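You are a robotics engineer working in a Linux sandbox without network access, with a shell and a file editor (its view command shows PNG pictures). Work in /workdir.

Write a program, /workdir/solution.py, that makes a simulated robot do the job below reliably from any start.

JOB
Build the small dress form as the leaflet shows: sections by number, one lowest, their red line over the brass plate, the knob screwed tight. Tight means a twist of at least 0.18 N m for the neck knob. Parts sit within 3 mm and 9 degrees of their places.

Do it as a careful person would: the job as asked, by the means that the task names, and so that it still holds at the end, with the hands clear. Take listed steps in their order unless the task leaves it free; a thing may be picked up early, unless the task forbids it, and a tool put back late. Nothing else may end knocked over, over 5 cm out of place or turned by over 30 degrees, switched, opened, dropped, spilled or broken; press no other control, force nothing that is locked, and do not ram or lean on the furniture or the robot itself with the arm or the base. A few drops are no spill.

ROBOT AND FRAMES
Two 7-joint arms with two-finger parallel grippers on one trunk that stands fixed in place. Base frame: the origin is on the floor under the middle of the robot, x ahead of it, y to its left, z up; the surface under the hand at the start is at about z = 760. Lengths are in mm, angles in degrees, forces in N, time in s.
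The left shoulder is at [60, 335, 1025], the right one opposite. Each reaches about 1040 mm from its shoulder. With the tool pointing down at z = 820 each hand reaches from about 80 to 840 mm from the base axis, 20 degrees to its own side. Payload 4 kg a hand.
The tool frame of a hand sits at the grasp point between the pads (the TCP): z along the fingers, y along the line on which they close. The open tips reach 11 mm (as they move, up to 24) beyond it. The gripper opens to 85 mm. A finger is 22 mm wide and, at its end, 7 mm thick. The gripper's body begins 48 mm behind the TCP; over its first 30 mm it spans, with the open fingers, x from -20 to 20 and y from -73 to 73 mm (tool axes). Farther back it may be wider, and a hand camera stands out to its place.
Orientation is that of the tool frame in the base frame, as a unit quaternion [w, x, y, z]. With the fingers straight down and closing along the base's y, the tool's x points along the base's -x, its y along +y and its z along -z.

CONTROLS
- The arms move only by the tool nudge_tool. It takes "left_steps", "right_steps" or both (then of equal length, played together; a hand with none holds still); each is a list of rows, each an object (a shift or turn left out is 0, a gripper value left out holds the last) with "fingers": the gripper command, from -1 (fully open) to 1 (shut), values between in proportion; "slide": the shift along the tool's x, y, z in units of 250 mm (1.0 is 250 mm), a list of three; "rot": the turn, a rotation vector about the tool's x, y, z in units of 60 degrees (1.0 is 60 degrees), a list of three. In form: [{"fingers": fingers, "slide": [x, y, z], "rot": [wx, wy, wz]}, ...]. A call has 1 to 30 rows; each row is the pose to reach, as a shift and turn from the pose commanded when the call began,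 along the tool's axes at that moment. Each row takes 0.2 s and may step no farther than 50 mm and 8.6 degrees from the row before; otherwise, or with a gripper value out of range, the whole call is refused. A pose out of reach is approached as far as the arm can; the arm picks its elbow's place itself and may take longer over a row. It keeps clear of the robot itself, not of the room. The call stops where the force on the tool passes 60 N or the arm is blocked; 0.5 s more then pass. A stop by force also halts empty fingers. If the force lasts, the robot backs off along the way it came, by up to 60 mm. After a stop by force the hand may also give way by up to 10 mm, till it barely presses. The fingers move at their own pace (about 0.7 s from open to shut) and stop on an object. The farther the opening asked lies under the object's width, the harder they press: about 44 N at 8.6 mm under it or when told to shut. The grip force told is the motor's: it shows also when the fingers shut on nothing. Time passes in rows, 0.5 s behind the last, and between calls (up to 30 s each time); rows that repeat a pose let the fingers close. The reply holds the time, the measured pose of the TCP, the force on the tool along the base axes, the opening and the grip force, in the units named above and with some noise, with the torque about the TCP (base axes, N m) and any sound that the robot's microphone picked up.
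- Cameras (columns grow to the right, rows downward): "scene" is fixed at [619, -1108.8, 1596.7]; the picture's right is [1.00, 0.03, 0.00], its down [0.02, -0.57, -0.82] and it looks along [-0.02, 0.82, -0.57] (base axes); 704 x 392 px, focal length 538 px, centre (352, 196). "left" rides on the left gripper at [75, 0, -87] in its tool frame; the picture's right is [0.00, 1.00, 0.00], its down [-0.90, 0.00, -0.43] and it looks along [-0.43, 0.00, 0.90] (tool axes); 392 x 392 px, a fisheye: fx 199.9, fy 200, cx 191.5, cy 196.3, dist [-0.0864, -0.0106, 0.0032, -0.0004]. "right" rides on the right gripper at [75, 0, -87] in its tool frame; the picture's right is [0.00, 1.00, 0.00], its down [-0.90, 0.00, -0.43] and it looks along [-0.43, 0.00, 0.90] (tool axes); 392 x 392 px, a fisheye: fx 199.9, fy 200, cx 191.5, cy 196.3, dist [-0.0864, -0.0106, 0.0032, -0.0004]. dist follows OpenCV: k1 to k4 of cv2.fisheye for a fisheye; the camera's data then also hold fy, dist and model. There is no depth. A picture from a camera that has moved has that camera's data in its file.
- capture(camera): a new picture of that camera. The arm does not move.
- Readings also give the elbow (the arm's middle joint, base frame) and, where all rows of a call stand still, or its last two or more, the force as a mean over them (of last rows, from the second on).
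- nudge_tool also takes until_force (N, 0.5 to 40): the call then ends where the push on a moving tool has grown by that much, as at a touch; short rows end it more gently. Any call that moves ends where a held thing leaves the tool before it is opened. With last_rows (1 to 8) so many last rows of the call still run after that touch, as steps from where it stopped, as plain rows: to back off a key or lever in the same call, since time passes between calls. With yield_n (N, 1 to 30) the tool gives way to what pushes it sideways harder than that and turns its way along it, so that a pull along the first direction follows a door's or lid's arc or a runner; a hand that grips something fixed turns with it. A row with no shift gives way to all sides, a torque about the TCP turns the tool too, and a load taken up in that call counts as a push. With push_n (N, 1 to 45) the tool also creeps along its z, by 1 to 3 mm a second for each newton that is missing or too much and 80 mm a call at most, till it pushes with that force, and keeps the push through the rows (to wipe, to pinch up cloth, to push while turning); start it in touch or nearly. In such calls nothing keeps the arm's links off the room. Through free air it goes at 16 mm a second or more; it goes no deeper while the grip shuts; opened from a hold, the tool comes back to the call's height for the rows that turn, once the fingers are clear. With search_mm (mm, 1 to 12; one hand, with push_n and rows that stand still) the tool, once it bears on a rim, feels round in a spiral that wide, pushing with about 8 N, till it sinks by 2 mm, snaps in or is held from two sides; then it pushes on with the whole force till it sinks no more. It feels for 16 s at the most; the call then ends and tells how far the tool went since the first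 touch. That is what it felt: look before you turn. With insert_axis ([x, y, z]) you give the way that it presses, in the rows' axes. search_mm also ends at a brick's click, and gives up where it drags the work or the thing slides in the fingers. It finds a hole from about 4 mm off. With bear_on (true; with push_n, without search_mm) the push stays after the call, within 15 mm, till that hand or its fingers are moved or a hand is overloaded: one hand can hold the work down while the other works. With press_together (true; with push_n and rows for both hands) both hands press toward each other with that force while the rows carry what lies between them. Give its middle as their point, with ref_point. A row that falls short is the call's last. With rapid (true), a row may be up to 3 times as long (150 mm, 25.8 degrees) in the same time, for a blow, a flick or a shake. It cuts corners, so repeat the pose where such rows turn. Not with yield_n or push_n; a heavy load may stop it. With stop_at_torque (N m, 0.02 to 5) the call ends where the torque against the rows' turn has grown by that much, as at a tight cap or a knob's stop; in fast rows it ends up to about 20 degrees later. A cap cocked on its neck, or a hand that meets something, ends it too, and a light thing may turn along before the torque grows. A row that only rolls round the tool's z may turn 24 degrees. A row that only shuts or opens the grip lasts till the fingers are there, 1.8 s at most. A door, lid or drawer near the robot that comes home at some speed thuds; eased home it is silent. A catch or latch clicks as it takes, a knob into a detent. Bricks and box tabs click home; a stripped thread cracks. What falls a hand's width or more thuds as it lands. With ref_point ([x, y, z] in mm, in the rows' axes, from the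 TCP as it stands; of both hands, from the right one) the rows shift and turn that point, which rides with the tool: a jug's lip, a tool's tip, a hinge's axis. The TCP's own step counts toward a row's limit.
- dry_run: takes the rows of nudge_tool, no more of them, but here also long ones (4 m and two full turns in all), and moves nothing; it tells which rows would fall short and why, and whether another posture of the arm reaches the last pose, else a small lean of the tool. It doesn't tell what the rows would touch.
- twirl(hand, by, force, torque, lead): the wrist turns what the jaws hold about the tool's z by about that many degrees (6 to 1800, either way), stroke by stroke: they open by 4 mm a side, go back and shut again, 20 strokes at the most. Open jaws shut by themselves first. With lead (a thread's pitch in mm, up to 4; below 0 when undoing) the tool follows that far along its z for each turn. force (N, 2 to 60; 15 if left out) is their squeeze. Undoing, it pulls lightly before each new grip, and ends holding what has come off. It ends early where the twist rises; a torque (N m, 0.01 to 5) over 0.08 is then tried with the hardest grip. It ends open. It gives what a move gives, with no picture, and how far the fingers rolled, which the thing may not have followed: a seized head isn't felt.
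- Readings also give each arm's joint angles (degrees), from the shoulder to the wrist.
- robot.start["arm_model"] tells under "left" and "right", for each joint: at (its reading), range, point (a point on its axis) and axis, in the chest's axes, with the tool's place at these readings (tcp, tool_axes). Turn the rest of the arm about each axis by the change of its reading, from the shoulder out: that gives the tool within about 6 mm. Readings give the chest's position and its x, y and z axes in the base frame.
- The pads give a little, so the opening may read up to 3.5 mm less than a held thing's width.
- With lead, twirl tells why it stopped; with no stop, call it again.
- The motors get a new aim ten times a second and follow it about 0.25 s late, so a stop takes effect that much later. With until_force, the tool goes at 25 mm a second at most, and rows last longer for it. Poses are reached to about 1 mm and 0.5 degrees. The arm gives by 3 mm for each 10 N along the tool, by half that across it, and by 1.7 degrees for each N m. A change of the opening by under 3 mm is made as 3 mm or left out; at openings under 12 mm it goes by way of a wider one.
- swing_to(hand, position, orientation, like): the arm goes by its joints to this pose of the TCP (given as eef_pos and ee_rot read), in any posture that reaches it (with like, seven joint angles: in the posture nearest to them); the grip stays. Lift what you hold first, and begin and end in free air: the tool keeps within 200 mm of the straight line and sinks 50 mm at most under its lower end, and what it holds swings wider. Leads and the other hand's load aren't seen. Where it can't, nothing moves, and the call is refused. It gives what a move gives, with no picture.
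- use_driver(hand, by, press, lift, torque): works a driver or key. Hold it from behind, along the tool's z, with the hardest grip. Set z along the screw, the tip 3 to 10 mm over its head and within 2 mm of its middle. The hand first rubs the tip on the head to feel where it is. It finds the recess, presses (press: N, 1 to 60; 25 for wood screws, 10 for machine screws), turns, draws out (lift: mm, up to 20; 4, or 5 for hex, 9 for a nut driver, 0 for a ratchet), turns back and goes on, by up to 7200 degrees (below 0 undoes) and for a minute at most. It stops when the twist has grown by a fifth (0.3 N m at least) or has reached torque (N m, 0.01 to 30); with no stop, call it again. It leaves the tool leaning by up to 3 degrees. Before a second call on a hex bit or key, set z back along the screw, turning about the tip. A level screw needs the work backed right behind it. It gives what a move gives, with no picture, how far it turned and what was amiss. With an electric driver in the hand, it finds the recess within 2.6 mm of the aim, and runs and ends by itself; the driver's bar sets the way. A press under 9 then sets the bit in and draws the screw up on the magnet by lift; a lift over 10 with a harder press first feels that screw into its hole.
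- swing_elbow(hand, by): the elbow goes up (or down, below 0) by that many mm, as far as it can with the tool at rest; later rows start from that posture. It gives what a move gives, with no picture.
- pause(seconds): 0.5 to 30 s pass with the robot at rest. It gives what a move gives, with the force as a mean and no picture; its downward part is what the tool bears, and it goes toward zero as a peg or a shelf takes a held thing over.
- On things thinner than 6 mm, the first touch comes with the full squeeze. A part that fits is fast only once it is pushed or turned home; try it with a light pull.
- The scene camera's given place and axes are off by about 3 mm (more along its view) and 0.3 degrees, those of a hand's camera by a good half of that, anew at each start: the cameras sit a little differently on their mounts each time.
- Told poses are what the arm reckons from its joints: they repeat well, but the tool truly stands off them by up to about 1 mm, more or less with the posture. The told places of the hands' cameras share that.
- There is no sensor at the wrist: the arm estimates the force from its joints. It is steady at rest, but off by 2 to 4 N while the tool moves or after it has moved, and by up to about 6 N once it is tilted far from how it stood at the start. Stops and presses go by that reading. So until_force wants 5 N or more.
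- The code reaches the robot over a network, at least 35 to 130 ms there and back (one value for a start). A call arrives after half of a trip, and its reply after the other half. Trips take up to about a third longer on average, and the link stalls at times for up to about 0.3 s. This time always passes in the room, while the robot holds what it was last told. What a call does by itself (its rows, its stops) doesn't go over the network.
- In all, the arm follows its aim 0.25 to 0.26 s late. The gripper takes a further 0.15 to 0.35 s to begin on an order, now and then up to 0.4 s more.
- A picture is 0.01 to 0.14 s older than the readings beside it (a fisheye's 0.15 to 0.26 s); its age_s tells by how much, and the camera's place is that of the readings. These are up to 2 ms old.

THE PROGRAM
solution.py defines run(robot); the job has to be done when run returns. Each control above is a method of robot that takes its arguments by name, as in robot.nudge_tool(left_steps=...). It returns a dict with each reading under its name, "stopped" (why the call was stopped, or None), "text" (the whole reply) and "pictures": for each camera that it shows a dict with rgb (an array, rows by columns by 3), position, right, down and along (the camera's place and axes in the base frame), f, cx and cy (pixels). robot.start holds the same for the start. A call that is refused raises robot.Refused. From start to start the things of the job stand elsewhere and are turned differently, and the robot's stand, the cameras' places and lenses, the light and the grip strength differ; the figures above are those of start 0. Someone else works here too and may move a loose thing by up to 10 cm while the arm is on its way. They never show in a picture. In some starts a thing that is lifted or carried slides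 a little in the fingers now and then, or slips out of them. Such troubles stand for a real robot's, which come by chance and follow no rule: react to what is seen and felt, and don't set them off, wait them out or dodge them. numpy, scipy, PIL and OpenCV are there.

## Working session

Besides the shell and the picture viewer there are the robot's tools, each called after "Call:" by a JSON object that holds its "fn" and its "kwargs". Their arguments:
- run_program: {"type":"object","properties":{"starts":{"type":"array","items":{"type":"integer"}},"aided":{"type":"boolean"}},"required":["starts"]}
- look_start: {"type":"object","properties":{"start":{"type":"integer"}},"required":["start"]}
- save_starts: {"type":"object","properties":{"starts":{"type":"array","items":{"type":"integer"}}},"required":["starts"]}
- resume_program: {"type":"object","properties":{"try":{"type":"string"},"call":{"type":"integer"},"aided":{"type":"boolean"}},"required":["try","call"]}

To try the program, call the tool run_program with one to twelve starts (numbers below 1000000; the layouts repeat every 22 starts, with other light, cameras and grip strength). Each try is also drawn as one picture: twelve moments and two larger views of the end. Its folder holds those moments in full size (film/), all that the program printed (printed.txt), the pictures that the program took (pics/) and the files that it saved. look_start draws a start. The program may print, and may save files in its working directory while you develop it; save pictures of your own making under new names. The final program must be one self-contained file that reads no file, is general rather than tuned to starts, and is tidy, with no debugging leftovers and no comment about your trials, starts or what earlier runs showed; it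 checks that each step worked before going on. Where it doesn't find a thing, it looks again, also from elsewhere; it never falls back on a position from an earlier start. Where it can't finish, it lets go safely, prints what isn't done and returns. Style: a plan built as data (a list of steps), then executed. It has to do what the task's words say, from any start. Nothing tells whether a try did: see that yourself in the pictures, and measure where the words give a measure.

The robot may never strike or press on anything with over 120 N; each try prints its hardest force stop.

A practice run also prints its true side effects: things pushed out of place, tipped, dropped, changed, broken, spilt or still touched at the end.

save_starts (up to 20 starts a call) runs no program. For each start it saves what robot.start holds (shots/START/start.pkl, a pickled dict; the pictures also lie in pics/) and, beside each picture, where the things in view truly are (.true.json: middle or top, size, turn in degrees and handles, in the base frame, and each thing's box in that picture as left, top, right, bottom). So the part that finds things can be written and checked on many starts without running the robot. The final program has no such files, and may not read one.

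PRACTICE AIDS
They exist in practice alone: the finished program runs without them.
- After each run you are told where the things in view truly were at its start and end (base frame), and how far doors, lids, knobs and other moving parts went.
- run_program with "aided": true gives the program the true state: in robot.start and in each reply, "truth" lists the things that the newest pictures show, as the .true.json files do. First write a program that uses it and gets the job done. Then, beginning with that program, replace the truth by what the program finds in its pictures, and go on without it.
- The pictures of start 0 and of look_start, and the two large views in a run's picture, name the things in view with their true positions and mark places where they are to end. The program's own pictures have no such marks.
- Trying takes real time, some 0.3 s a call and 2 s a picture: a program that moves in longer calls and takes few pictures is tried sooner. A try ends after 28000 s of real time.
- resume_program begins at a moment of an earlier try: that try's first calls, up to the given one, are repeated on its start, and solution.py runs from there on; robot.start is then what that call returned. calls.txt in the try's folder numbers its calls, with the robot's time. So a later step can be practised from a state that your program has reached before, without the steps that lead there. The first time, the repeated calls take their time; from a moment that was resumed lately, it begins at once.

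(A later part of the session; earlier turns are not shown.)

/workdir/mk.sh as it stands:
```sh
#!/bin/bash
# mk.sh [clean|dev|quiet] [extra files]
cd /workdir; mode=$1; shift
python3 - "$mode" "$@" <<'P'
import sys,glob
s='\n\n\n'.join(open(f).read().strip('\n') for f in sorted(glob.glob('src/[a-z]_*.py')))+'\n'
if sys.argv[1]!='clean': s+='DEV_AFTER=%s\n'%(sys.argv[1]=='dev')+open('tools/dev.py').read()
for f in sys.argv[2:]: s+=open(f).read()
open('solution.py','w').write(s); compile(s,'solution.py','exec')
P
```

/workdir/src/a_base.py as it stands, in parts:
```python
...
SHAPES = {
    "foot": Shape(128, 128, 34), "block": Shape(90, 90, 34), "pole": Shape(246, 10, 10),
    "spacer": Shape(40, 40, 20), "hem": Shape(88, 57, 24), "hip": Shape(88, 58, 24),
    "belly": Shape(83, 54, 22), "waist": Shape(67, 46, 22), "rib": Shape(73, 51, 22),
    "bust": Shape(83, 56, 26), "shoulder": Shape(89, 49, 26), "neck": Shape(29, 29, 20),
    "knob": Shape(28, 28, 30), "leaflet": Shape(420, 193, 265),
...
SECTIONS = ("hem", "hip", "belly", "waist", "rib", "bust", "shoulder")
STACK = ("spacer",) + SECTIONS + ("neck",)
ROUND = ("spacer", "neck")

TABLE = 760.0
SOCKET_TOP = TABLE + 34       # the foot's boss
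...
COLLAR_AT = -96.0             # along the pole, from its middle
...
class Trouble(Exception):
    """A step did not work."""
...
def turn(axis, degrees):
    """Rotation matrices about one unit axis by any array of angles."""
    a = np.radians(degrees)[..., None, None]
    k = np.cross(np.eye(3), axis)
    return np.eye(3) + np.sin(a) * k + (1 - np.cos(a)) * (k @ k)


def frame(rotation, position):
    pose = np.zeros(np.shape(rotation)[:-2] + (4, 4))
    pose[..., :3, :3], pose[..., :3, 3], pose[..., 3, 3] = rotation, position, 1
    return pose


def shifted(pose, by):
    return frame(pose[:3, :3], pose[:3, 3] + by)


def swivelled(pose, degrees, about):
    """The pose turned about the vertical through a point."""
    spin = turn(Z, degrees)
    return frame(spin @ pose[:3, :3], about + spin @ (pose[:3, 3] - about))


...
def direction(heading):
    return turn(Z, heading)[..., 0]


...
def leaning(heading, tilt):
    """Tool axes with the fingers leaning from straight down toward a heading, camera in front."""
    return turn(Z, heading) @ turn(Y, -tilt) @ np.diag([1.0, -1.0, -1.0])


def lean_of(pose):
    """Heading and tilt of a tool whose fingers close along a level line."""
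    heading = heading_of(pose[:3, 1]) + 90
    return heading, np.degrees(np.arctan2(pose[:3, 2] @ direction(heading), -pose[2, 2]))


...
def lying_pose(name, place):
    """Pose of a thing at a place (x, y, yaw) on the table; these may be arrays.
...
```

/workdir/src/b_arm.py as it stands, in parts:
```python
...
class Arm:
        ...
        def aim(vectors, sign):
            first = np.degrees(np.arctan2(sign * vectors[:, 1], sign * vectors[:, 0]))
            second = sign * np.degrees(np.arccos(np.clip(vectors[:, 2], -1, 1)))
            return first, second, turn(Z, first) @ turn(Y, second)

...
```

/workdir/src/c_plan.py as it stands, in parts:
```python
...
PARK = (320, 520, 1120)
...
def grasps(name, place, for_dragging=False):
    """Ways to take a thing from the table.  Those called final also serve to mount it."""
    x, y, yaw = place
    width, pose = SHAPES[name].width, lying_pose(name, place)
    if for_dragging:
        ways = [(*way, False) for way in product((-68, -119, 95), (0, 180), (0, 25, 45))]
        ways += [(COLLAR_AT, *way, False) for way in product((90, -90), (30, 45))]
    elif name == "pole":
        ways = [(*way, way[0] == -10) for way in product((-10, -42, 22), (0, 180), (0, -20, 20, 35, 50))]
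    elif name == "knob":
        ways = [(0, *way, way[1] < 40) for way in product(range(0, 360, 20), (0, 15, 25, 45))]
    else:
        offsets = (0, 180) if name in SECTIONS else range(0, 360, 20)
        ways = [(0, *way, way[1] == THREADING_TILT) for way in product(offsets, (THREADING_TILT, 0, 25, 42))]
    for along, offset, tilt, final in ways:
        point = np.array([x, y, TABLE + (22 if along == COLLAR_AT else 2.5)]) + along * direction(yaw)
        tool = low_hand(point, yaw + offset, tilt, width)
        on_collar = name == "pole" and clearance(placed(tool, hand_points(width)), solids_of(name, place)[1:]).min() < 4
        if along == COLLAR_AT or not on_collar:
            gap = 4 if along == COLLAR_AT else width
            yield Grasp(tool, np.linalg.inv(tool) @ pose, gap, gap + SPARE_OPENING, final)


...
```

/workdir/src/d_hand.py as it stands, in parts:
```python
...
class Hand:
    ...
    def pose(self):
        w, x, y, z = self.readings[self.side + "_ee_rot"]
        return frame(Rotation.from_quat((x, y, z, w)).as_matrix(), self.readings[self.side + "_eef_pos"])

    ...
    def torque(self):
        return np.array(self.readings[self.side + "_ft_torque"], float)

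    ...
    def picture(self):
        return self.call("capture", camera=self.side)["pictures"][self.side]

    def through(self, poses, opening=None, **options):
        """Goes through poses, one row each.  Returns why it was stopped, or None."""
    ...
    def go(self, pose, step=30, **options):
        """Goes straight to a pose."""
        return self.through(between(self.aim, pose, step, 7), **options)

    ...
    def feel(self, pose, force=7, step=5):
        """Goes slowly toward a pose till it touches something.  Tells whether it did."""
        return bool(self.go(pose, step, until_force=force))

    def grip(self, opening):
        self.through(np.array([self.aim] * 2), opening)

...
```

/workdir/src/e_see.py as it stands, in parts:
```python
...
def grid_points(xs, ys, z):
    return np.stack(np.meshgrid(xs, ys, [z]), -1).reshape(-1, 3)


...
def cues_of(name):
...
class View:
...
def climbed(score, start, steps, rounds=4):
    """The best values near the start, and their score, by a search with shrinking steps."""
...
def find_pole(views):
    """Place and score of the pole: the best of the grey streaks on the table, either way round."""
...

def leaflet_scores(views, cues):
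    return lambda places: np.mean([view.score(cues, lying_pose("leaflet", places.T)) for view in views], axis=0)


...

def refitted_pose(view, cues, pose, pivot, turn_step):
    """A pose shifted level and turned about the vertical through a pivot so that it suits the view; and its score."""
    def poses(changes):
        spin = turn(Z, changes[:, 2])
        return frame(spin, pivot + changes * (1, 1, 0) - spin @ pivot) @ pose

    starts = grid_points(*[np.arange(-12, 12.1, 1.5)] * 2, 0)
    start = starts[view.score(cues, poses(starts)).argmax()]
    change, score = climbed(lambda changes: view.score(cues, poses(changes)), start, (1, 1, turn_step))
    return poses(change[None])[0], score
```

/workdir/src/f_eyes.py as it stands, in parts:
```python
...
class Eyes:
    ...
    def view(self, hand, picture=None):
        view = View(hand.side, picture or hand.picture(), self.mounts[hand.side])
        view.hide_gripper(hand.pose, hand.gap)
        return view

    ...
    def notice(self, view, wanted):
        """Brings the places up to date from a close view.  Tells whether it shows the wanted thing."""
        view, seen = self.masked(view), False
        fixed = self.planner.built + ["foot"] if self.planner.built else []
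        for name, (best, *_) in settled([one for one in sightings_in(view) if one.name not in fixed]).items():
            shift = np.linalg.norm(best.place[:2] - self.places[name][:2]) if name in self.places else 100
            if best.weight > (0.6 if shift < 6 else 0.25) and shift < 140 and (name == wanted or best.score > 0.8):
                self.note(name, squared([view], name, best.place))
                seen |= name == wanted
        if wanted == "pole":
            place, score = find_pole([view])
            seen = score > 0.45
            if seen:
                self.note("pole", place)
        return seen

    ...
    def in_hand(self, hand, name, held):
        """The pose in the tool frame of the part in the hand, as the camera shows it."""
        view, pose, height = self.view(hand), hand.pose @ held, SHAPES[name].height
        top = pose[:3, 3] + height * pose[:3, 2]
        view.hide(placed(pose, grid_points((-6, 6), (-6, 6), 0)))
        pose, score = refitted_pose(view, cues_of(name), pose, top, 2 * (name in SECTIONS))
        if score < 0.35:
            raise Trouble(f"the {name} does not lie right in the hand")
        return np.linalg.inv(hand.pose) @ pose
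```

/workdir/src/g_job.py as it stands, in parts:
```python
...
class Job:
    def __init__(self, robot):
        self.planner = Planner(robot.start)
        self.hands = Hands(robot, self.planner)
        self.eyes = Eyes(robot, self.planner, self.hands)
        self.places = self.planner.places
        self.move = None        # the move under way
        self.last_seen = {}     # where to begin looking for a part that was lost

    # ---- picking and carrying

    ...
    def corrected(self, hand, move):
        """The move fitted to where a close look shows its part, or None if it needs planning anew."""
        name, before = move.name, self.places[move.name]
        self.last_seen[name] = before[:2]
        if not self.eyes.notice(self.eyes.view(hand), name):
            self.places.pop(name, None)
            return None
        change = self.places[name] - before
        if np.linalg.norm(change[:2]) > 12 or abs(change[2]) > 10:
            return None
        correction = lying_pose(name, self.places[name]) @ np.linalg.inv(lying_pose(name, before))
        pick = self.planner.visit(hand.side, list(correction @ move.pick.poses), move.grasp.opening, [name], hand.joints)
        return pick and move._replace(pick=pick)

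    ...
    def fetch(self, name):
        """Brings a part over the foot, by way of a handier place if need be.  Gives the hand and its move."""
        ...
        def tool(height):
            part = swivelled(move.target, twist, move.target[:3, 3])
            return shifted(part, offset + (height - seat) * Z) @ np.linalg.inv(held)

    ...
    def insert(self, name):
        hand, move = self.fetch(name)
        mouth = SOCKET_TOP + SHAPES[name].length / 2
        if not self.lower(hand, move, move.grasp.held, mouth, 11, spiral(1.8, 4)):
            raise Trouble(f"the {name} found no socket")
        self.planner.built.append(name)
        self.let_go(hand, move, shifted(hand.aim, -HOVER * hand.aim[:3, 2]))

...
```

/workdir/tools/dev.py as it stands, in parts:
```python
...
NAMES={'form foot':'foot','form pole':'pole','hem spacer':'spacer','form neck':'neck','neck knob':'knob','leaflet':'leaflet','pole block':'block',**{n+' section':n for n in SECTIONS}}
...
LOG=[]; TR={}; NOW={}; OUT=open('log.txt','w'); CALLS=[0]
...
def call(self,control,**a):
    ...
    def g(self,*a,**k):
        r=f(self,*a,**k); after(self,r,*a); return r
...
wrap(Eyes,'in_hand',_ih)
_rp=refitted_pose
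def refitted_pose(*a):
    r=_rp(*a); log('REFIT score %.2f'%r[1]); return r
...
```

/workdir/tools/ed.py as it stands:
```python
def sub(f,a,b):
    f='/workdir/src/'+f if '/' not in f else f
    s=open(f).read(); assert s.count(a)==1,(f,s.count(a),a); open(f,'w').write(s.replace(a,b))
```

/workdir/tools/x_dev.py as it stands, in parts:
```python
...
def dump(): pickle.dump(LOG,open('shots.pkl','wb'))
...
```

View /workdir/view/a.png

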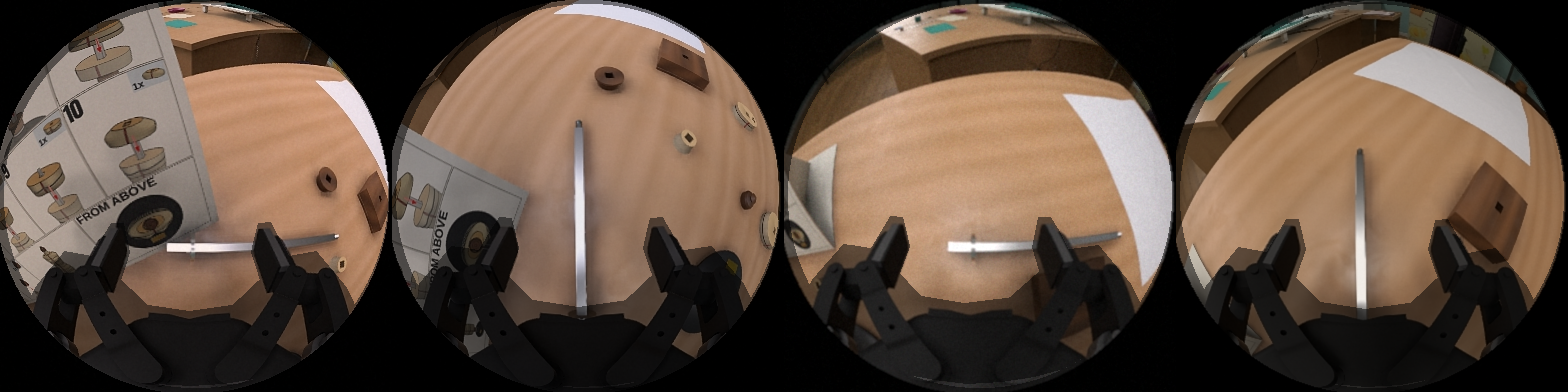

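```bash
cd /workdir; cat tools/x6.py; cat tools/x_dev.py; tail -4 runs/026_start2/calls.txt | cut -c1-200; tail -5 runs/026_start2/log.txt | cut -c1-150; python3 - <<'E'
import json,glob,numpy as np,pickle
o=[]
for s in range(22):
    for f in glob.glob(f'shots/{s}/pics/*scene*.true.json')+glob.glob(f'shots/{s}/*scene*.true.json'):
        t=json.load(open(f)); t=t if isinstance(t,list) else t.get('things',t)
        for x in t:
            if x['name']=='form foot': c=np.array(x['centre'][:2]); o.append((s,round(min(np.linalg.norm(c-(60,335)),np.linalg.norm(c-(60,-335))))))
print(o)
E
```

```text
def run(robot):
    try: run1(robot)
    finally: dump()
def run1(robot):
    st=pickle.load(open('/workdir/shots/12/start.pkl','rb'))
    P=Planner(st); R=dict(robot.start); H={s:Hand(robot,s,P,R) for s in SIDES}; H['left'].parked=True
    P.built+=['pole',*STACK[:-1]]
    P.places['leaflet']=np.array([773,260,-63.]); P.places['foot']=np.array([709,-31,-48.]); P.places['block']=np.array([790,-303,-63.])
    P.places['knob']=np.array([674,-212,-29.]); P.places['neck']=np.array([519,-76,20.]); h=H['right']
    for name in('neck','knob'):
      while True:
        m=min(P.mounting_moves(name,P.places[name],{s:H[s].joints for s in SIDES}),key=lambda m:m.cost+500*H[m.side].parked)
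        print('====',name,m.kind,m.side,m.grasp.tilt)
        h.travel(m.pick); h.grip(m.grasp.opening)
        h.go_freely(shifted(m.grasp.pose,30*Z)); h.feel(m.grasp.pose); h.grip(0)
        try:
            h.go_freely(m.pick.poses[-1],15); del P.places[name]; h.load=placed(m.grasp.held,part_points(name))
            h.travel(m.place); TAG[0]='carry '+name; brief(truth(h,m.side),name); break
        except Trouble as e:
            print('TROUBLE',e); h.load=h.load[:0]; h.grip(80); T=truth(h); brief(T,name); P.places[name]=to_place(name,T[name]); continue
      tool=m.place.poses[1]; c=m.target[:3,3]
      if name=='neck':
        h.go(shifted(tool,(STUD_TIP+4-m.target[2,3])*Z)); h.feel(shifted(tool,-3*Z)); print('SEAT left',name,h.pose[2,3]-tool[2,3])
        h.grip(m.grasp.opening); h.load=h.load[:0]; h.go_freely(m.place.poses[-1]); P.built.append(name)
    h.go(swivelled(shifted(tool,20*Z),50,c)); h.feel(swivelled(shifted(tool,-2*Z),50,c),step=2); print('KNOB above seat',h.pose[2,3]-tool[2,3]); brief(truth(h,m.side),name,'pole')
    z=h.pose[2,3]-tool[2,3]
    def M(): return h.torque@h.pose[:3,2]
    def show(k):
        T=truth(h,m.side); print('STROKE',k,[(n[:2],T[n]['yaw']) for n in('knob','pole','foot')+STACK if n in T],T['knob']['centre']); return T
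    def rows(ps,fs):
        st=np.linalg.inv(h.aim)@np.array(ps); tu=Rotation.from_matrix(st[:,:3,:3]).as_rotvec(degrees=True)
        r=h.call('nudge_tool',right_steps=[{'slide':(s[:3,3]/250).tolist(),'rot':(t/60).tolist(),'fingers':f} for s,t,f in zip(st,tu,fs)]); h.aim=ps[-1]
    def at(a,z): return swivelled(shifted(tool,z*Z),a,c)
    rows([at(50-100*i/12,z) for i in range(1,13)],[1]*12)
    for k in range(1,23):
        z=max(z-.35,0)
        ps=[h.aim]+[at(-50+100*i/12,z) for i in range(1,13)]+[at(50,z)]+[at(50-100*i/12,z) for i in range(1,13)]
        rows(ps,[1-37/42.6]*13+[1]*13); print('   M %.3f'%M())
        if k>19: show(k)
    print('GRIPFORCE',h.readings['right_gripper_force'])
    h.grip(37); h.go(at(10,0))
    for rep in range(6):
        for shut in (0,1):
            h.grip(37); h.go(at(10,0)); m0=M()
            if shut: h.grip(0)
            m1=M(); h.go(at(-10,0)); m2=M(); t2=h.torque[2]; h.call('pause',seconds=1.); m3=M(); h.grip(37); m4=M()
            print('TORQUES',shut,np.round(np.array([m0,m1,m2,m3,m4,t2,h.torque[2]])*1000))
    for thr in (.1,.2,.3,.45,.6):
        for shut in (0,1):
            h.grip(37); h.go(at(20,0))
            if shut: h.grip(0)
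            st=h.through(np.array([at(20-2*i,0) for i in range(1,21)]),stop_at_torque=thr); print('TORQUESTOP',thr,shut,h.readings['text'][:200].replace(chr(10),' '))
    show(98); h.grip(37); h.go(at(0,0)); h.grip(0)
    r=h.call('twirl',hand='right',by=8,force=40,torque=0.25,lead=1.25); print('TORQUE TWIRL',r['text'])
    h.aim=h.pose; h.grip(45); h.go(at(0,60)); show(99)
import pickle
NAMES={'form foot':'foot','form pole':'pole','hem spacer':'spacer','form neck':'neck','neck knob':'knob','leaflet':'leaflet','pole block':'block',**{n+' section':n for n in SECTIONS}}
np.set_printoptions(precision=1,suppress=True,linewidth=200)
LOG=[]; LOUD=[True]
_call=Hand.call
def call(self,control,**a):
    r=_call(self,control,**a); s=self.side
    if control=='capture':
        c=a['camera']; LOG.append(dict(tag=TAG[0],cam=c,pic=r['pictures'][c],truth=r.get('truth'),pose=self.pose,gap=self.gap))
    elif LOUD[0]:
        print(f"{r['clock']:.0f}",s[0],control[:5],self.pose[:3,3],'F',self.force,'Tz %.3f'%self.torque[2],'gap',self.gap,'J',self.joints.round().astype(int),(r['stopped'] or '')[:90],{k:v for k,v in a.items() if 'steps' not in k and k not in('hand','position','orientation','like')})
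    return r
Hand.call=call
TAG=['']
def truth(h,cam='scene'):
    r=h.call('capture',camera=cam); return {NAMES.get(t['name'],t['name']):t for t in r['truth']}
def brief(T,*names): print('   TRUTH',[(n,T[n]['centre'],T[n]['yaw'],T[n]['tilt']) for n in names if n in T])
def to_place(n,t): return np.array([*t['centre'][:2],t['yaw']-(90 if n=='pole' else 0)],float)
def dump(): pickle.dump(LOG,open('shots.pkl','wb'))
def run(robot):
    try: run1(robot)
    finally: dump()
300 598.3 s nudge_tool
301 599.7 s nudge_tool
302 599.8 s capture
303 604.5 s swing_to
   #300 598 l nudge let_go<thread [ 577.8  -21.4 1074.6] F [0.9 2.8 1.3] gap 47.2 0.1 J [ 20  18  -3 105 -76  25  94] 
   #301 600 l nudge let_go<thread [ 577.9  -21.4 1074.8] F [0.8 2.9 1.2] gap 85.2 0.0 J [ 20  18  -3 105 -76  25  95] 
   #302 pic 52 
AFTER neck [('neck', [582.0, -27.0, 993.0], -34.0, 0), ('pole', [582.0, -27.0, 892.0], 150.0, 0), ('foot', [582.0, -27.0, 777.0], 146.0, 0)]
   #303 604 l swing travel<park [ 320.2  520.3 1120.4] F [-0.3  1.   0.5] gap 85.2 0.0 J [-29   1   8  92   0  87  16] 
[(0, 719), (1, 662), (2, 606), (3, 569), (4, 603), (5, 561), (6, 695), (7, 617), (8, 546), (9, 619), (10, 697), (11, 666), (12, 717), (13, 625), (14, 696), (15, 666), (16, 699), (17, 687), (18, 718), (19, 652), (20, 601), (21, 720)]
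```

```bash
cd /workdir; python3 - <<'E'
import sys; sys.path.insert(0,'tools')
from ed import sub
sub('a_base.py','''ROUND = ("spacer", "neck")
''','''ROUND = ("spacer", "neck")
BULGE = {"bust": 3.0}         # how far the middle of a part's outline is in front of its hole
''')
sub('c_plan.py','''        point = np.array([x, y, TABLE + (22 if along == COLLAR_AT else 2.5)]) + along * direction(yaw)
''','''        point = np.array([x, y, TABLE + (22 if along == COLLAR_AT else 2.5)])
        point += turn(Z, yaw) @ (along, -BULGE.get(name, 0), 0)
''')
sub('f_eyes.py','''        pose, score = refitted_pose(view, cues_of(name), pose, top, 2 * (name in SECTIONS))
        if score < 0.35:
            raise Trouble(f"the {name} does not lie right in the hand")
        return np.linalg.inv(hand.pose) @ pose
''','''        shift, score = shift_seen(view, cues_of(name), pose)
        if score < 0.35:
            raise Trouble(f"the {name} does not lie right in the hand")
        across = hand.pose[:3, 1]
        return np.linalg.inv(hand.pose) @ shifted(pose, shift - (shift @ across) * across)
''')
sub('f_eyes.py','''        view, pose, height = self.view(hand), hand.pose @ held, SHAPES[name].height
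        top = pose[:3, 3] + height * pose[:3, 2]
''','''        view, pose = self.view(hand), hand.pose @ held
''')
sub('f_eyes.py','''        """The pose in the tool frame of the part in the hand, as the camera shows it."""''','''        """The pose in the tool frame of the part in the hand, corrected for any slide between the pads."""''')
s=open('src/e_see.py').read(); i=s.index('def refitted_pose')
open('src/e_see.py','w').write(s[:i]+'''def shift_seen(view, cues, pose):
    """The level shift from a pose at which a thing suits the view best, and its score."""
    def scores(shifts):
        return view.score(cues, pose + frame(np.zeros((len(shifts), 3, 3)), shifts) - frame(np.zeros((3, 3)), 0))

    starts = grid_points(*[np.arange(-12, 12.1, 1.5)] * 2, 0)
    return climbed(scores, starts[scores(starts).argmax()], (1, 1, 0))
'''.replace('pose + frame(np.zeros((len(shifts), 3, 3)), shifts) - frame(np.zeros((3, 3)), 0))','frame(np.tile(np.eye(3), (len(shifts), 1, 1)), shifts) @ pose)'))
sub('/workdir/tools/dev.py','''_rp=refitted_pose
def refitted_pose(*a):''','''_rp=shift_seen
def shift_seen(*a):''')
sub('f_eyes.py','''            place, score = find_pole([view])
            seen = score > 0.45
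''','''            place, score = find_pole([view])
            if score <= 0.45 and "pole" in self.places:     # the gripper may hide its collar
                place, score = climbed(place_scores([view], "pole", cues_of("pole")[:2]), self.places["pole"], (3, 3, 1.5))
            seen = score > 0.45
''')
sub('e_see.py','''def leaflet_scores(views, cues):
    return lambda places: np.mean([view.score(cues, lying_pose("leaflet", places.T)) for view in views], axis=0)
''','''def place_scores(views, name, cues):
    """A function that tells how well the views bear out these cues of a thing, for each of some places."""
    return lambda places: np.mean([view.score(cues, lying_pose(name, places.T)) for view in views], axis=0)
''')
for f in ('src/e_see.py','src/f_eyes.py'):
    s=open(f).read(); open(f,'w').write(s.replace('leaflet_scores(views, ','place_scores(views, "leaflet", '))
sub('g_job.py','''        self.last_seen[name] = before[:2]
        if not self.eyes.notice(self.eyes.view(hand), name):
            self.places.pop(name, None)
            return None
''','''        self.last_seen[name] = before[:2]
        if not self.eyes.notice(self.eyes.view(hand), name):
            if np.linalg.norm(self.missed.get(name, np.inf) - before[:2]) < 6:
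                self.places[name] = before
                return move     # it does not show from here, but a search has found it at this place again
            self.missed[name] = self.places.pop(name, before)[:2]
            return None
''')
sub('g_job.py','''        self.last_seen = {}     # where to begin looking for a part that was lost
''','''        self.last_seen = {}     # where to begin looking for a part that was lost
        self.missed = {}        # where a close look has failed to show a part
''')
E
cat > tools/res.py <<'E'

class Proxy:
    def __init__(s,robot,start): s.__dict__.update(r=robot,start=start)
    def __getattr__(s,k): return getattr(s.r,k)
def resumed(robot,run,layout,entry=-1):
    st=pickle.load(open(f'/workdir/shots/{layout}/start.pkl','rb')); st.update({k:v for k,v in robot.start.items() if k!='pictures'})
    L=pickle.load(open(f'/workdir/runs/{run}/shots.pkl','rb')); e=L[entry]
    for l in L: TR.update({NAMES.get(t['name'],t['name']):t for t in l['truth'] or []})
    job=Job(Proxy(robot,st)); job.places.update(e['places']); job.planner.built+=e['built']
    for k,v in e['mounts'].items(): job.eyes.mounts[k][:]=v
    job.planner.known_table=[p[:2] for p in [l for l in L if len(l['places'])>12][0]['places'].values()]
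    for h in job.hands.values(): h.parked=abs(abs(h.pose[1,3])-PARK[1])<5 and abs(h.pose[0,3]-PARK[0])<5
    return job
def run(robot):
    try: run1(robot)
    finally: pickle.dump(LOG,open('shots.pkl','wb'))
def show(h,*names):
    h.picture(); print('TRUE',[(n,NOW[n]['centre'],NOW[n]['yaw'],NOW[n]['tilt']) for n in names if n in NOW])
E
cat > tools/x8.py <<'E'
def run1(robot):
    job=resumed(robot,'026_start2',2)
    _g=grasps
    globals()['grasps']=lambda n,p,d=False:[g._replace(final=abs(lean_of(g.pose)[1])<1) for g in _g(n,p,d)]
    hand,move=job.fetch('knob'); tool=move.place.poses[1]; print(move.side,lean_of(tool)); show(hand,'knob','pole','foot'); print(NOW['knob'])
    hand.go(shifted(tool,20*Z)); hand.feel(shifted(tool,-2*Z),step=2); print('above seat',hand.pose[2,3]-tool[2,3]); show(hand,'knob','pole')
    for i in range(4):
        r=hand.call('twirl',hand=hand.side,by=1800,force=15,torque=0.25,lead=1.25); print(r['text'].replace('\n',' ')[:520],'\n', hand.pose[2,3]-tool[2,3]); show(hand,'knob','pole','foot','hem','shoulder')
        if i==2: print(NOW['knob']); break
    hand.aim=hand.pose; hand.go(shifted(hand.aim,60*Z))
E
./mk.sh dev tools/res.py tools/x8.py
```

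```text
(no output)
```

Call:
{"fn": "resume_program", "kwargs": {"try": "026_start2", "call": 303, "aided": true}}

```text
start 2: the program ran to its end; ended at 820 s after 25 calls; force stops 0; side effects: none; picture: runs/027_start2/film.png
truly, at the start (base frame, mm): form foot middle [582.0, -27.0, 777.0], turned 146.0 degrees; form pole middle [734.0, -259.0, 770.0], turned 166.0 degrees; hem spacer middle [730.0, 4.0, 770.0], turned -13.0 degrees; hem section middle [326.0, 209.0, 772.0], turned -26.0 degrees; hip section middle [526.0, -196.0, 772.0], turned 32.0 degrees; belly section middle [588.0, 140.0, 771.0], turned -41.0 degrees; waist section middle [650.0, -294.0, 771.0], turned 163.0 degrees; rib section middle [353.0, 50.0, 771.0], turned 59.0 degrees; bust section middle [527.0, 231.0, 773.0], turned -45.0 degrees; shoulder section middle [437.0, 114.0, 773.0], turned -33.0 degrees; form neck middle [437.0, -112.0, 770.0], turned -91.0 degrees; neck knob middle [674.0, -129.0, 775.0], turned 27.0 degrees; leaflet middle [773.0, 260.0, 893.0], turned -63.0 degrees
truly, at the end (base frame, mm): form foot middle [582.0, -27.0, 777.0], turned 146.0 degrees; form pole middle [582.0, -27.0, 892.0], turned 142.0 degrees; hem spacer middle [582.0, -27.0, 808.0], turned -35.0 degrees; hem section middle [582.0, -27.0, 830.0], turned 146.0 degrees; hip section middle [582.0, -27.0, 854.0], turned 146.0 degrees; belly section middle [582.0, -27.0, 877.0], turned 145.0 degrees; waist section middle [582.0, -27.0, 899.0], turned 144.0 degrees; rib section middle [582.0, -26.0, 921.0], turned 146.0 degrees; bust section middle [584.0, -25.0, 945.0], turned 144.0 degrees; shoulder section middle [582.0, -27.0, 971.0], turned 145.0 degrees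; form neck middle [582.0, -27.0, 994.0], turned -38.0 degrees; neck knob middle [582.0, -27.0, 1019.0], turned 0.0 degrees; leaflet middle [773.0, 260.0, 893.0], turned -63.0 degrees
.0, 1026.0], 5.0, 0), ('pole', [582.0, -27.0, 892.0], 149.0, 0)]
clock: 693.1 left_eef_pos: [319.8, 519.9, 1120.2] left_ee_rot: [0.0, 0.985, 0.175, 0.002] left_wrist_force: [1.1, 1.8, 2.5] left_mean force: [1.17, 1.73, 2.58] left_ft_torque: [-0.26, 0.07, 0.14] left_finger_gap: 85.2 left_gripper_force: 0.0 left_joint angles: [-28.0, 0.7, 8.7, 92.1, -0.2, 87.0, 16.5] left_elbow: [62.8, 338.0, 1446.0] right_eef_pos: [581.4, -28.3, 1035.9] right_ee_rot: [-0.004, -0.344, 0.939, -0.003] right_wrist_force: [-0.6, -2.7, -1.1] right_mean force: [-0.64, -2.57, -0.86] right_ft_torque: [0.3 
 5.880000000000109
TRUE [('knob', [582.0, -27.0, 1023.0], -164.0, 0), ('pole', [582.0, -27.0, 892.0], 141.0, 0), ('foot', [582.0, -27.0, 777.0], 146.0, 0), ('hem', [582.0, -27.0, 830.0], 145.0, 0), ('shoulder', [582.0, -27.0, 970.0], 145.0, 0)]
clock: 765.2 left_eef_pos: [319.8, 519.9, 1120.2] left_ee_rot: [0.0, 0.985, 0.175, 0.002] left_wrist_force: [0.8, 2.3, 2.8] left_mean force: [0.97, 2.21, 2.87] left_ft_torque: [-0.3, 0.04, 0.13] left_finger_gap: 85.2 left_gripper_force: 0.2 left_joint angles: [-27.9, 0.7, 8.7, 92.1, -0.2, 87.0, 16.5] left_elbow: [62.8, 338.0, 1446.0] right_eef_pos: [581.6, -29.1, 1035.3] right_ee_rot: [-0.008, -0.341, 0.94, 0.002] right_wrist_force: [-2.0, -1.9, -1.4] right_mean force: [-1.92, -1.78, -1.39] right_ft_torque: [0.12,  
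 5.279999999999973
TRUE [('knob', [582.0, -27.0, 1020.0], 16.0, 0), ('pole', [582.0, -27.0, 892.0], 142.0, 0), ('foot', [582.0, -27.0, 777.0], 146.0, 0), ('hem', [582.0, -27.0, 830.0], 146.0, 0), ('shoulder', [582.0, -27.0, 971.0], 145.0, 0)]
clock: 819.0 left_eef_pos: [319.8, 519.9, 1120.2] left_ee_rot: [0.0, 0.985, 0.175, 0.002] left_wrist_force: [1.4, 2.3, 2.7] left_mean force: [1.32, 2.27, 2.74] left_ft_torque: [-0.26, 0.09, 0.14] left_finger_gap: 85.2 left_gripper_force: 0.1 left_joint angles: [-27.9, 0.7, 8.7, 92.1, -0.2, 87.0, 16.5] left_elbow: [62.8, 338.0, 1446.0] right_eef_pos: [582.6, -28.6, 1035.4] right_ee_rot: [0.002, 1.0, 0.001, -0.009] right_wrist_force: [-0.9, -2.5, -0.6] right_mean force: [-0.94, -2.64, -0.52] right_ft_torque: [0.38, - 
 5.380000000000109
TRUE [('knob', [582.0, -27.0, 1019.0], 0.0, 0), ('pole', [582.0, -27.0, 892.0], 142.0, 0), ('foot', [582.0, -27.0, 777.0], 146.0, 0), ('hem', [582.0, -27.0, 830.0], 146.0, 0), ('shoulder', [582.0, -27.0, 971.0], 145.0, 0)]
{'name': 'neck knob', 'centre': [582.0, -27.0, 1019.0], 'size': [28.0, 28.0, 30.0], 'yaw': 0.0, 'tilt': 0, 'foot_top_z': [1004.0, 1034.0]}
```

```bash
cd /workdir; head -c 600 runs/027_start2/printed.txt; echo; tail -12 runs/027_start2/calls.txt | cut -c1-300; grep -A12 'knob mount' runs/027_start2/log.txt | cut -c1-250 | tail -3; tail -12 runs/027_start2/log.txt | cut -c1-250
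```

```text
right (np.float64(30.01564589882115), np.float64(0.0))
TRUE [('knob', [583.0, -28.0, 1064.0], 5.0, 1), ('pole', [582.0, -27.0, 892.0], 149.0, 0), ('foot', [582.0, -27.0, 777.0], 146.0, 0)]
{'name': 'neck knob', 'centre': [583.0, -28.0, 1064.0], 'size': [28.0, 28.0, 30.0], 'yaw': 5.0, 'tilt': 1, 'foot_top_z': [1049.0, 1080.0]}
above seat 7.579999999999927
TRUE [('knob', [583.0, -27.0, 1026.0], 5.0, 0), ('pole', [582.0, -27.0, 892.0], 149.0, 0)]
clock: 693.1 left_eef_pos: [319.8, 519.9, 1120.2] left_ee_rot: [0.0, 0.985, 0.175, 0.002] left_wrist_force: [1.1, 1.8, 2.5] left_mean force: [1.17, 1.73
317 626.7 s swing_to
318 626.8 s capture
319 627.6 s nudge_tool
320 630.3 s nudge_tool
321 630.4 s capture
322 693.1 s twirl
323 693.2 s capture
324 765.2 s twirl
325 765.3 s capture
326 819.0 s twirl
327 819.1 s capture
328 820.1 s nudge_tool
   #14 627 r swing travel [ 582.9  -28.5 1075.4] F [-2.  -2.1  0.5] gap 28.1 22.8 J [ 29  45  -2  34   1 102  -1] 
   #15 pic 3 
   #16 628 r nudge  [ 582.5  -28.6 1051.3] F [-1.9 -1.3  0.3] gap 28.1 22.7 J [29 44 -2 40  1 96 -1] 
   #14 627 r swing travel [ 582.9  -28.5 1075.4] F [-2.  -2.1  0.5] gap 28.1 22.8 J [ 29  45  -2  34   1 102  -1] 
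   #15 pic 3 
   #16 628 r nudge  [ 582.5  -28.6 1051.3] F [-1.9 -1.3  0.3] gap 28.1 22.7 J [29 44 -2 40  1 96 -1] 
   #17 630 r nudge  [ 583.1  -27.9 1037.6] F [-1.6 -2.   1.7] gap 28.1 22.8 J [29 44 -2 43  2 93 -1] stopped in row 10 (right hand): the force on the tool changed by as mu
   #18 pic 4 
   #19 693 r twirl  [ 581.4  -28.3 1035.9] F [-0.6 -2.7 -1.1] gap 42.0 0.1 J [  40   45   28   44  -19   95 -161] 
   #20 pic 5 
   #21 765 r twirl  [ 581.6  -29.1 1035.3] F [-2.  -1.9 -1.4] gap 42.0 0.1 J [  39   45   26   43  -18   96 -161] 
   #22 pic 6 
   #23 819 r twirl  [ 582.6  -28.6 1035.4] F [-0.9 -2.5 -0.6] gap 42.0 0.1 J [ 30  44   0  42   0  94 -30] it turns too hard, or the strokes slip, at about 0.22 N m
   #24 pic 7 
   #25 820 r nudge  [ 581.9  -28.6 1094.6] F [-0.9 -2.5 -0.1] gap 42.0 0.0 J [ 30  47   0  26   0 108 -30] 
```

```bash
cd /workdir; for f in $(grep -l '   M ' runs/*/printed.txt); do echo $f; grep '   M ' $f | awk '{printf "%s ",$2}'; echo; grep -E 'TORQUES |GRIPFORCE' $f | cut -c1-120; grep STROKE $f | cut -c1-60; grep -o 'TORQUE TWIRL' $f;  grep -A3 'TORQUE TWIRL' $f | tail -c 400; done; for s in 2 3 9 11; do grep 'take<' runs/026_start$s/log.txt | awk -F'gap' '{split($2,a," "); if (a[2]>5) printf "%s ", a[2]}'; echo; done
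```

```text
runs/018_start12/printed.txt
-0.122 -0.235 -0.256 -0.448 -0.149 -0.237 -0.489 -0.329 -0.260 -0.377 -0.157 -0.361 -0.193 -0.231 -0.518 -0.144 
TORQUES [ -12. -105. -148. -171.  -84. -356. -380.]
TORQUES [-159.    9.  -35. -341. -311. -458. -368.]
TORQUES [  29.   74. -146.  -74. -280. -290. -291.]
TORQUES [ -69. -146. -255. -127. -256. -303. -549.]
TORQUES [-231. -149. -238. -171. -412. -236. -401.]
TORQUES [ 144.   62. -371. -478. -294. -472. -388.]
TORQUES [  87.   45. -342. -199. -447. -396. -287.]
STROKE 4 [('kn', -83.0), ('po', 37.0), ('fo', -48.0), ('he',
STROKE 8 [('kn', -122.0), ('po', 37.0), ('fo', -48.0), ('he'
STROKE 12 [('kn', -161.0), ('po', 38.0), ('fo', -48.0), ('he
STROKE 16 [('kn', 161.0), ('po', 37.0), ('fo', -48.0), ('he'
STROKE 17 [('kn', 61.0), ('po', 37.0), ('fo', -48.0), ('he',
STROKE 18 [('kn', -39.0), ('po', 37.0), ('fo', -48.0), ('he'
STROKE 19 [('kn', -139.0), ('po', 38.0), ('fo', -48.0), ('he
STROKE 20 [('kn', 123.0), ('po', 38.0), ('fo', -48.0), ('he'
STROKE 21 [('kn', 54.0), ('po', 37.0), ('fo', -48.0), ('he',
STROKE 22 [('kn', 53.0), ('po', 37.0), ('fo', -48.0), ('he',
STROKE 23 [('kn', 52.0), ('po', 37.0), ('fo', -48.0), ('he',
STROKE 99 [('kn', 52.0), ('po', 37.0), ('fo', -48.0), ('he',
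runs/019_start12/printed.txt
-0.288 -0.315 -0.246 -0.356 -0.253 -0.355 -0.284 -0.317 -0.191 -0.195 -0.327 -0.395 -0.134 -0.354 -0.128 -0.232 -0.379 -0.287 -0.459 -0.332 -0.505 -0.353 
GRIPFORCE 23.8
TORQUES 0 [-221. -221. -151. -247. -252.  230.  310.]
TORQUES 1 [-330. -338. -490. -477. -445.  540.  440.]
TORQUES 0 [-309. -309. -156. -143. -144.  110.   80.]
TORQUES 1 [-142. -259. -216. -189. -111.  230.  100.]
TORQUES 0 [-329. -329. -331. -363. -360.  300.  310.]
TORQUES 1 [-108.  -89. -374. -316. -241.  400.  260.]
TORQUES 0 [-270. -270.  -67. -208. -208.   70.  130.]
TORQUES 1 [-285. -258. -332. -279. -171.  370.  210.]
TORQUES 0 [-163. -163. -199. -290. -294.  160.  260.]
TORQUES 1 [-219. -243. -513. -504. -424.  400.  320.]
TORQUES 0 [ -13.  -13. -117. -117. -117.   70.   70.]
TORQUES 1 [-103. -139. -356. -315. -252.  410.  300.]
STROKE 20 [('kn', 123.0), ('po', 37.0), ('fo', -48.0), ('he'
STROKE 21 [('kn', 55.0), ('po', 37.0), ('fo', -48.0), ('he',
STROKE 22 [('kn', 54.0), ('po', 37.0), ('fo', -48.0), ('he',
STROKE 98 [('kn', 52.0), ('po', 37.0), ('fo', -48.0), ('he',
STROKE 99 [('kn', 53.0), ('po', 37.0), ('fo', -48.0), ('he',
TORQUE TWIRL
TORQUE TWIRL clock: 844.1
left_eef_pos: [320.8, 519.8, 1120.0]
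left_ee_rot: [0.0, 0.985, 0.175, 0.0]
left_wrist_force: [-0.2, 0.3, 2.0]
22.7 23.2 22.6 22.7 23.0 22.2 23.4 22.8 22.3 22.9 22.2 22.8 22.9 22.9 22.8 22.4 
26.0 25.6 26.2 26.0 25.6 25.2 25.5 26.1 26.0 25.9 25.6 25.8 25.5 
21.2 
23.9 
```

```bash
cd /workdir; cat > tools/x8.py <<'E'
def run1(robot):
    job=resumed(robot,'026_start2',2)
    _g=grasps
    globals()['grasps']=lambda n,p,d=False:[g._replace(final=abs(lean_of(g.pose)[1]-25)<1) for g in _g(n,p,d)]
    hand,move=job.fetch('knob'); tool=move.place.poses[1]; c=move.target[:3,3]; show(hand,'knob','pole')
    try: job.eyes.in_hand(hand,'knob',move.grasp.held)
    except Trouble: pass
    err=np.append(np.array(NOW['pole']['centre'][:2])-NOW['knob']['centre'][:2],0); tool=shifted(tool,err); c=c+err
    def at(a,z,o=0): return shifted(swivelled(shifted(tool,z*Z),a,c),o)
    hand.go(at(50,20)); y=hand.aim[:3,1]; x=np.cross(y,Z)
    for o in (8*y,-6*y,4.5*y,-3*y,4.5*x,-3*x,2*y,-2*x,0*y):
        hand.go(at(50,15,o)); hand.feel(at(50,2,o),6,step=3); print('off',np.array([o@x,o@y]),'h %.1f'%(hand.pose[2,3]-tool[2,3]),hand.pose[:2,3]-at(50,0,o)[:2,3]); hand.go(at(50,15,o))
    hand.feel(at(50,2),6,step=3); z=hand.pose[2,3]-tool[2,3]; show(hand,'knob','pole')
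    def M(): return hand.torque[2]
    D=[]
    for k in range(27):
        z1=max(z-.35,.5)
        hand.through(np.array([at(50,z)]*2+[at(50-100*i/12,z+(z1-z)*i/12) for i in range(1,13)]+[at(-50,z1)]*3),0); z=z1
        m=M(); hand.grip(37); D.append(round((m-M())*100))
        if k in (0,18,20,21,22,23,24,26): hand.picture(); print(k,NOW['knob']['centre'][2],NOW['knob']['yaw'],NOW['pole']['yaw'],end=' | ')
        hand.through(np.array([at(-50+100*i/12,z) for i in range(1,13)]))
    print('\nDIFF',D); hand.go(at(0,z))
    v=frame(leaning(lean_of(tool)[0],0),c+26.5*Z); hand.grip(50); hand.go(v)
    def tw(by,t):
        r=hand.call('twirl',hand=hand.side,by=by,force=44,lead=1.25*np.sign(by),**({'torque':t} if t else {})); hand.aim=hand.pose; hand.picture()
        print(by,t,r['stopped'],NOW['knob']['centre'][2],NOW['knob']['yaw'],NOW['pole']['yaw'],r['text'].split('\n')[-1][:90]); hand.grip(45); hand.go(v)
    tw(90,.18); tw(90,.25); tw(-90,None)
    for t in (.05,.1,.14,.18,.21,.3): tw(150,t)
    hand.go(shifted(hand.aim,60*Z))
E
./mk.sh dev tools/res.py tools/x8.py
```

```text
(no output)
```

Call:
{"fn": "resume_program", "kwargs": {"try": "026_start2", "call": 303, "aided": true}}

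```text
start 2: the program ran to its end; ended at 1046 s after 168 calls; force stops 0; side effects: none; picture: runs/028_start2/film.png
truly, at the start (base frame, mm): form foot middle [582.0, -27.0, 777.0], turned 146.0 degrees; form pole middle [734.0, -259.0, 770.0], turned 166.0 degrees; hem spacer middle [730.0, 4.0, 770.0], turned -13.0 degrees; hem section middle [326.0, 209.0, 772.0], turned -26.0 degrees; hip section middle [526.0, -196.0, 772.0], turned 32.0 degrees; belly section middle [588.0, 140.0, 771.0], turned -41.0 degrees; waist section middle [650.0, -294.0, 771.0], turned 163.0 degrees; rib section middle [353.0, 50.0, 771.0], turned 59.0 degrees; bust section middle [527.0, 231.0, 773.0], turned -45.0 degrees; shoulder section middle [437.0, 114.0, 773.0], turned -33.0 degrees; form neck middle [437.0, -112.0, 770.0], turned -91.0 degrees; neck knob middle [674.0, -129.0, 775.0], turned 27.0 degrees; leaflet middle [773.0, 260.0, 893.0], turned -63.0 degrees
truly, at the end (base frame, mm): form foot middle [582.0, -27.0, 777.0], turned 146.0 degrees; form pole middle [582.0, -27.0, 892.0], turned 141.0 degrees; hem section middle [582.0, -27.0, 830.0], turned 145.0 degrees; hip section middle [582.0, -27.0, 854.0], turned 145.0 degrees; belly section middle [582.0, -27.0, 877.0], turned 144.0 degrees; waist section middle [582.0, -27.0, 899.0], turned 143.0 degrees; rib section middle [582.0, -26.0, 921.0], turned 144.0 degrees; bust section middle [584.0, -25.0, 945.0], turned 142.0 degrees; shoulder section middle [583.0, -27.0, 971.0], turned 142.0 degrees; form neck middle [582.0, -27.0, 994.0], turned -39.0 degrees; neck knob middle [582.0, -27.0, 1019.0], turned 56.0 degrees; leaflet middle [773.0, 260.0, 893.0], turned -63.0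 degrees
TRUE [('knob', [582.0, -28.0, 1063.0], 14.0, 1), ('pole', [582.0, -27.0, 892.0], 149.0, 0)]
off [0. 8.] h 11.5 [ 0.3 -0. ]
off [-0. -6.] h 11.4 [0.4 0.6]
off [-0.   4.5] h 11.3 [-0.4 -0.1]
off [-0. -3.] h 7.6 [ 0.2 -0. ]
off [ 4.5 -0. ] h 11.3 [ 0.  -0.4]
off [-3.  0.] h 7.9 [-0.2  0.2]
off [0. 2.] h 11.5 [-0.3  0.3]
off [-2. -0.] h 7.9 [-0.5 -0.3]
off [0. 0.] h 7.7 [ 0.2 -0.4]
TRUE [('knob', [583.0, -28.0, 1026.0], 64.0, 0), ('pole', [582.0, -28.0, 892.0], 149.0, 0)]
0 1026.0 -36.0 142.0 | 18 1020.0 -28.0 141.0 | 20 1019.0 133.0 142.0 | 21 1019.0 58.0 141.0 | 22 1019.0 58.0 141.0 | 23 1019.0 57.0 141.0 | 24 1019.0 57.0 141.0 | 26 1019.0 57.0 141.0 | 
DIFF [-8, 1, 9, -1, -6, 1, 2, 0, -1, -13, 0, -2, -2, -13, -13, -11, -2, -11, 0, -11, 4, 11, 7, 12, 0, 4, -8]
90 0.18 the twist at the wrist rose to the torque asked for 1019.0 60.0 145.0 stopped: the twist at the wrist rose to the torque asked for
90 0.25 None 1019.0 56.0 141.0 strokes: 2
-90 None None 1019.0 66.0 151.0 strokes: 3
150 0.05 the twist at the wrist rose to the torque asked for 1019.0 59.0 144.0 stopped: the twist at the wrist rose to the torque asked for
150 0.1 the twist at the wrist rose to the torque asked for 1019.0 59.0 144.0 stopped: the twist at the wrist rose to the torque asked for
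150 0.14 the twist at the wrist rose to the torque asked for 1019.0 60.0 145.0 stopped: the twist at the wrist rose to the torque asked for
150 0.18 the twist at the wrist rose to the torque asked for 1019.0 61.0 146.0 stopped: the twist at the wrist rose to the torque asked for
150 0.21 the twist at the wrist rose to the torque asked for 1019.0 60.0 145.0 stopped: the twist at the wrist rose to the torque asked for
150 0.3 None 1019.0 56.0 141.0 strokes: 2
```

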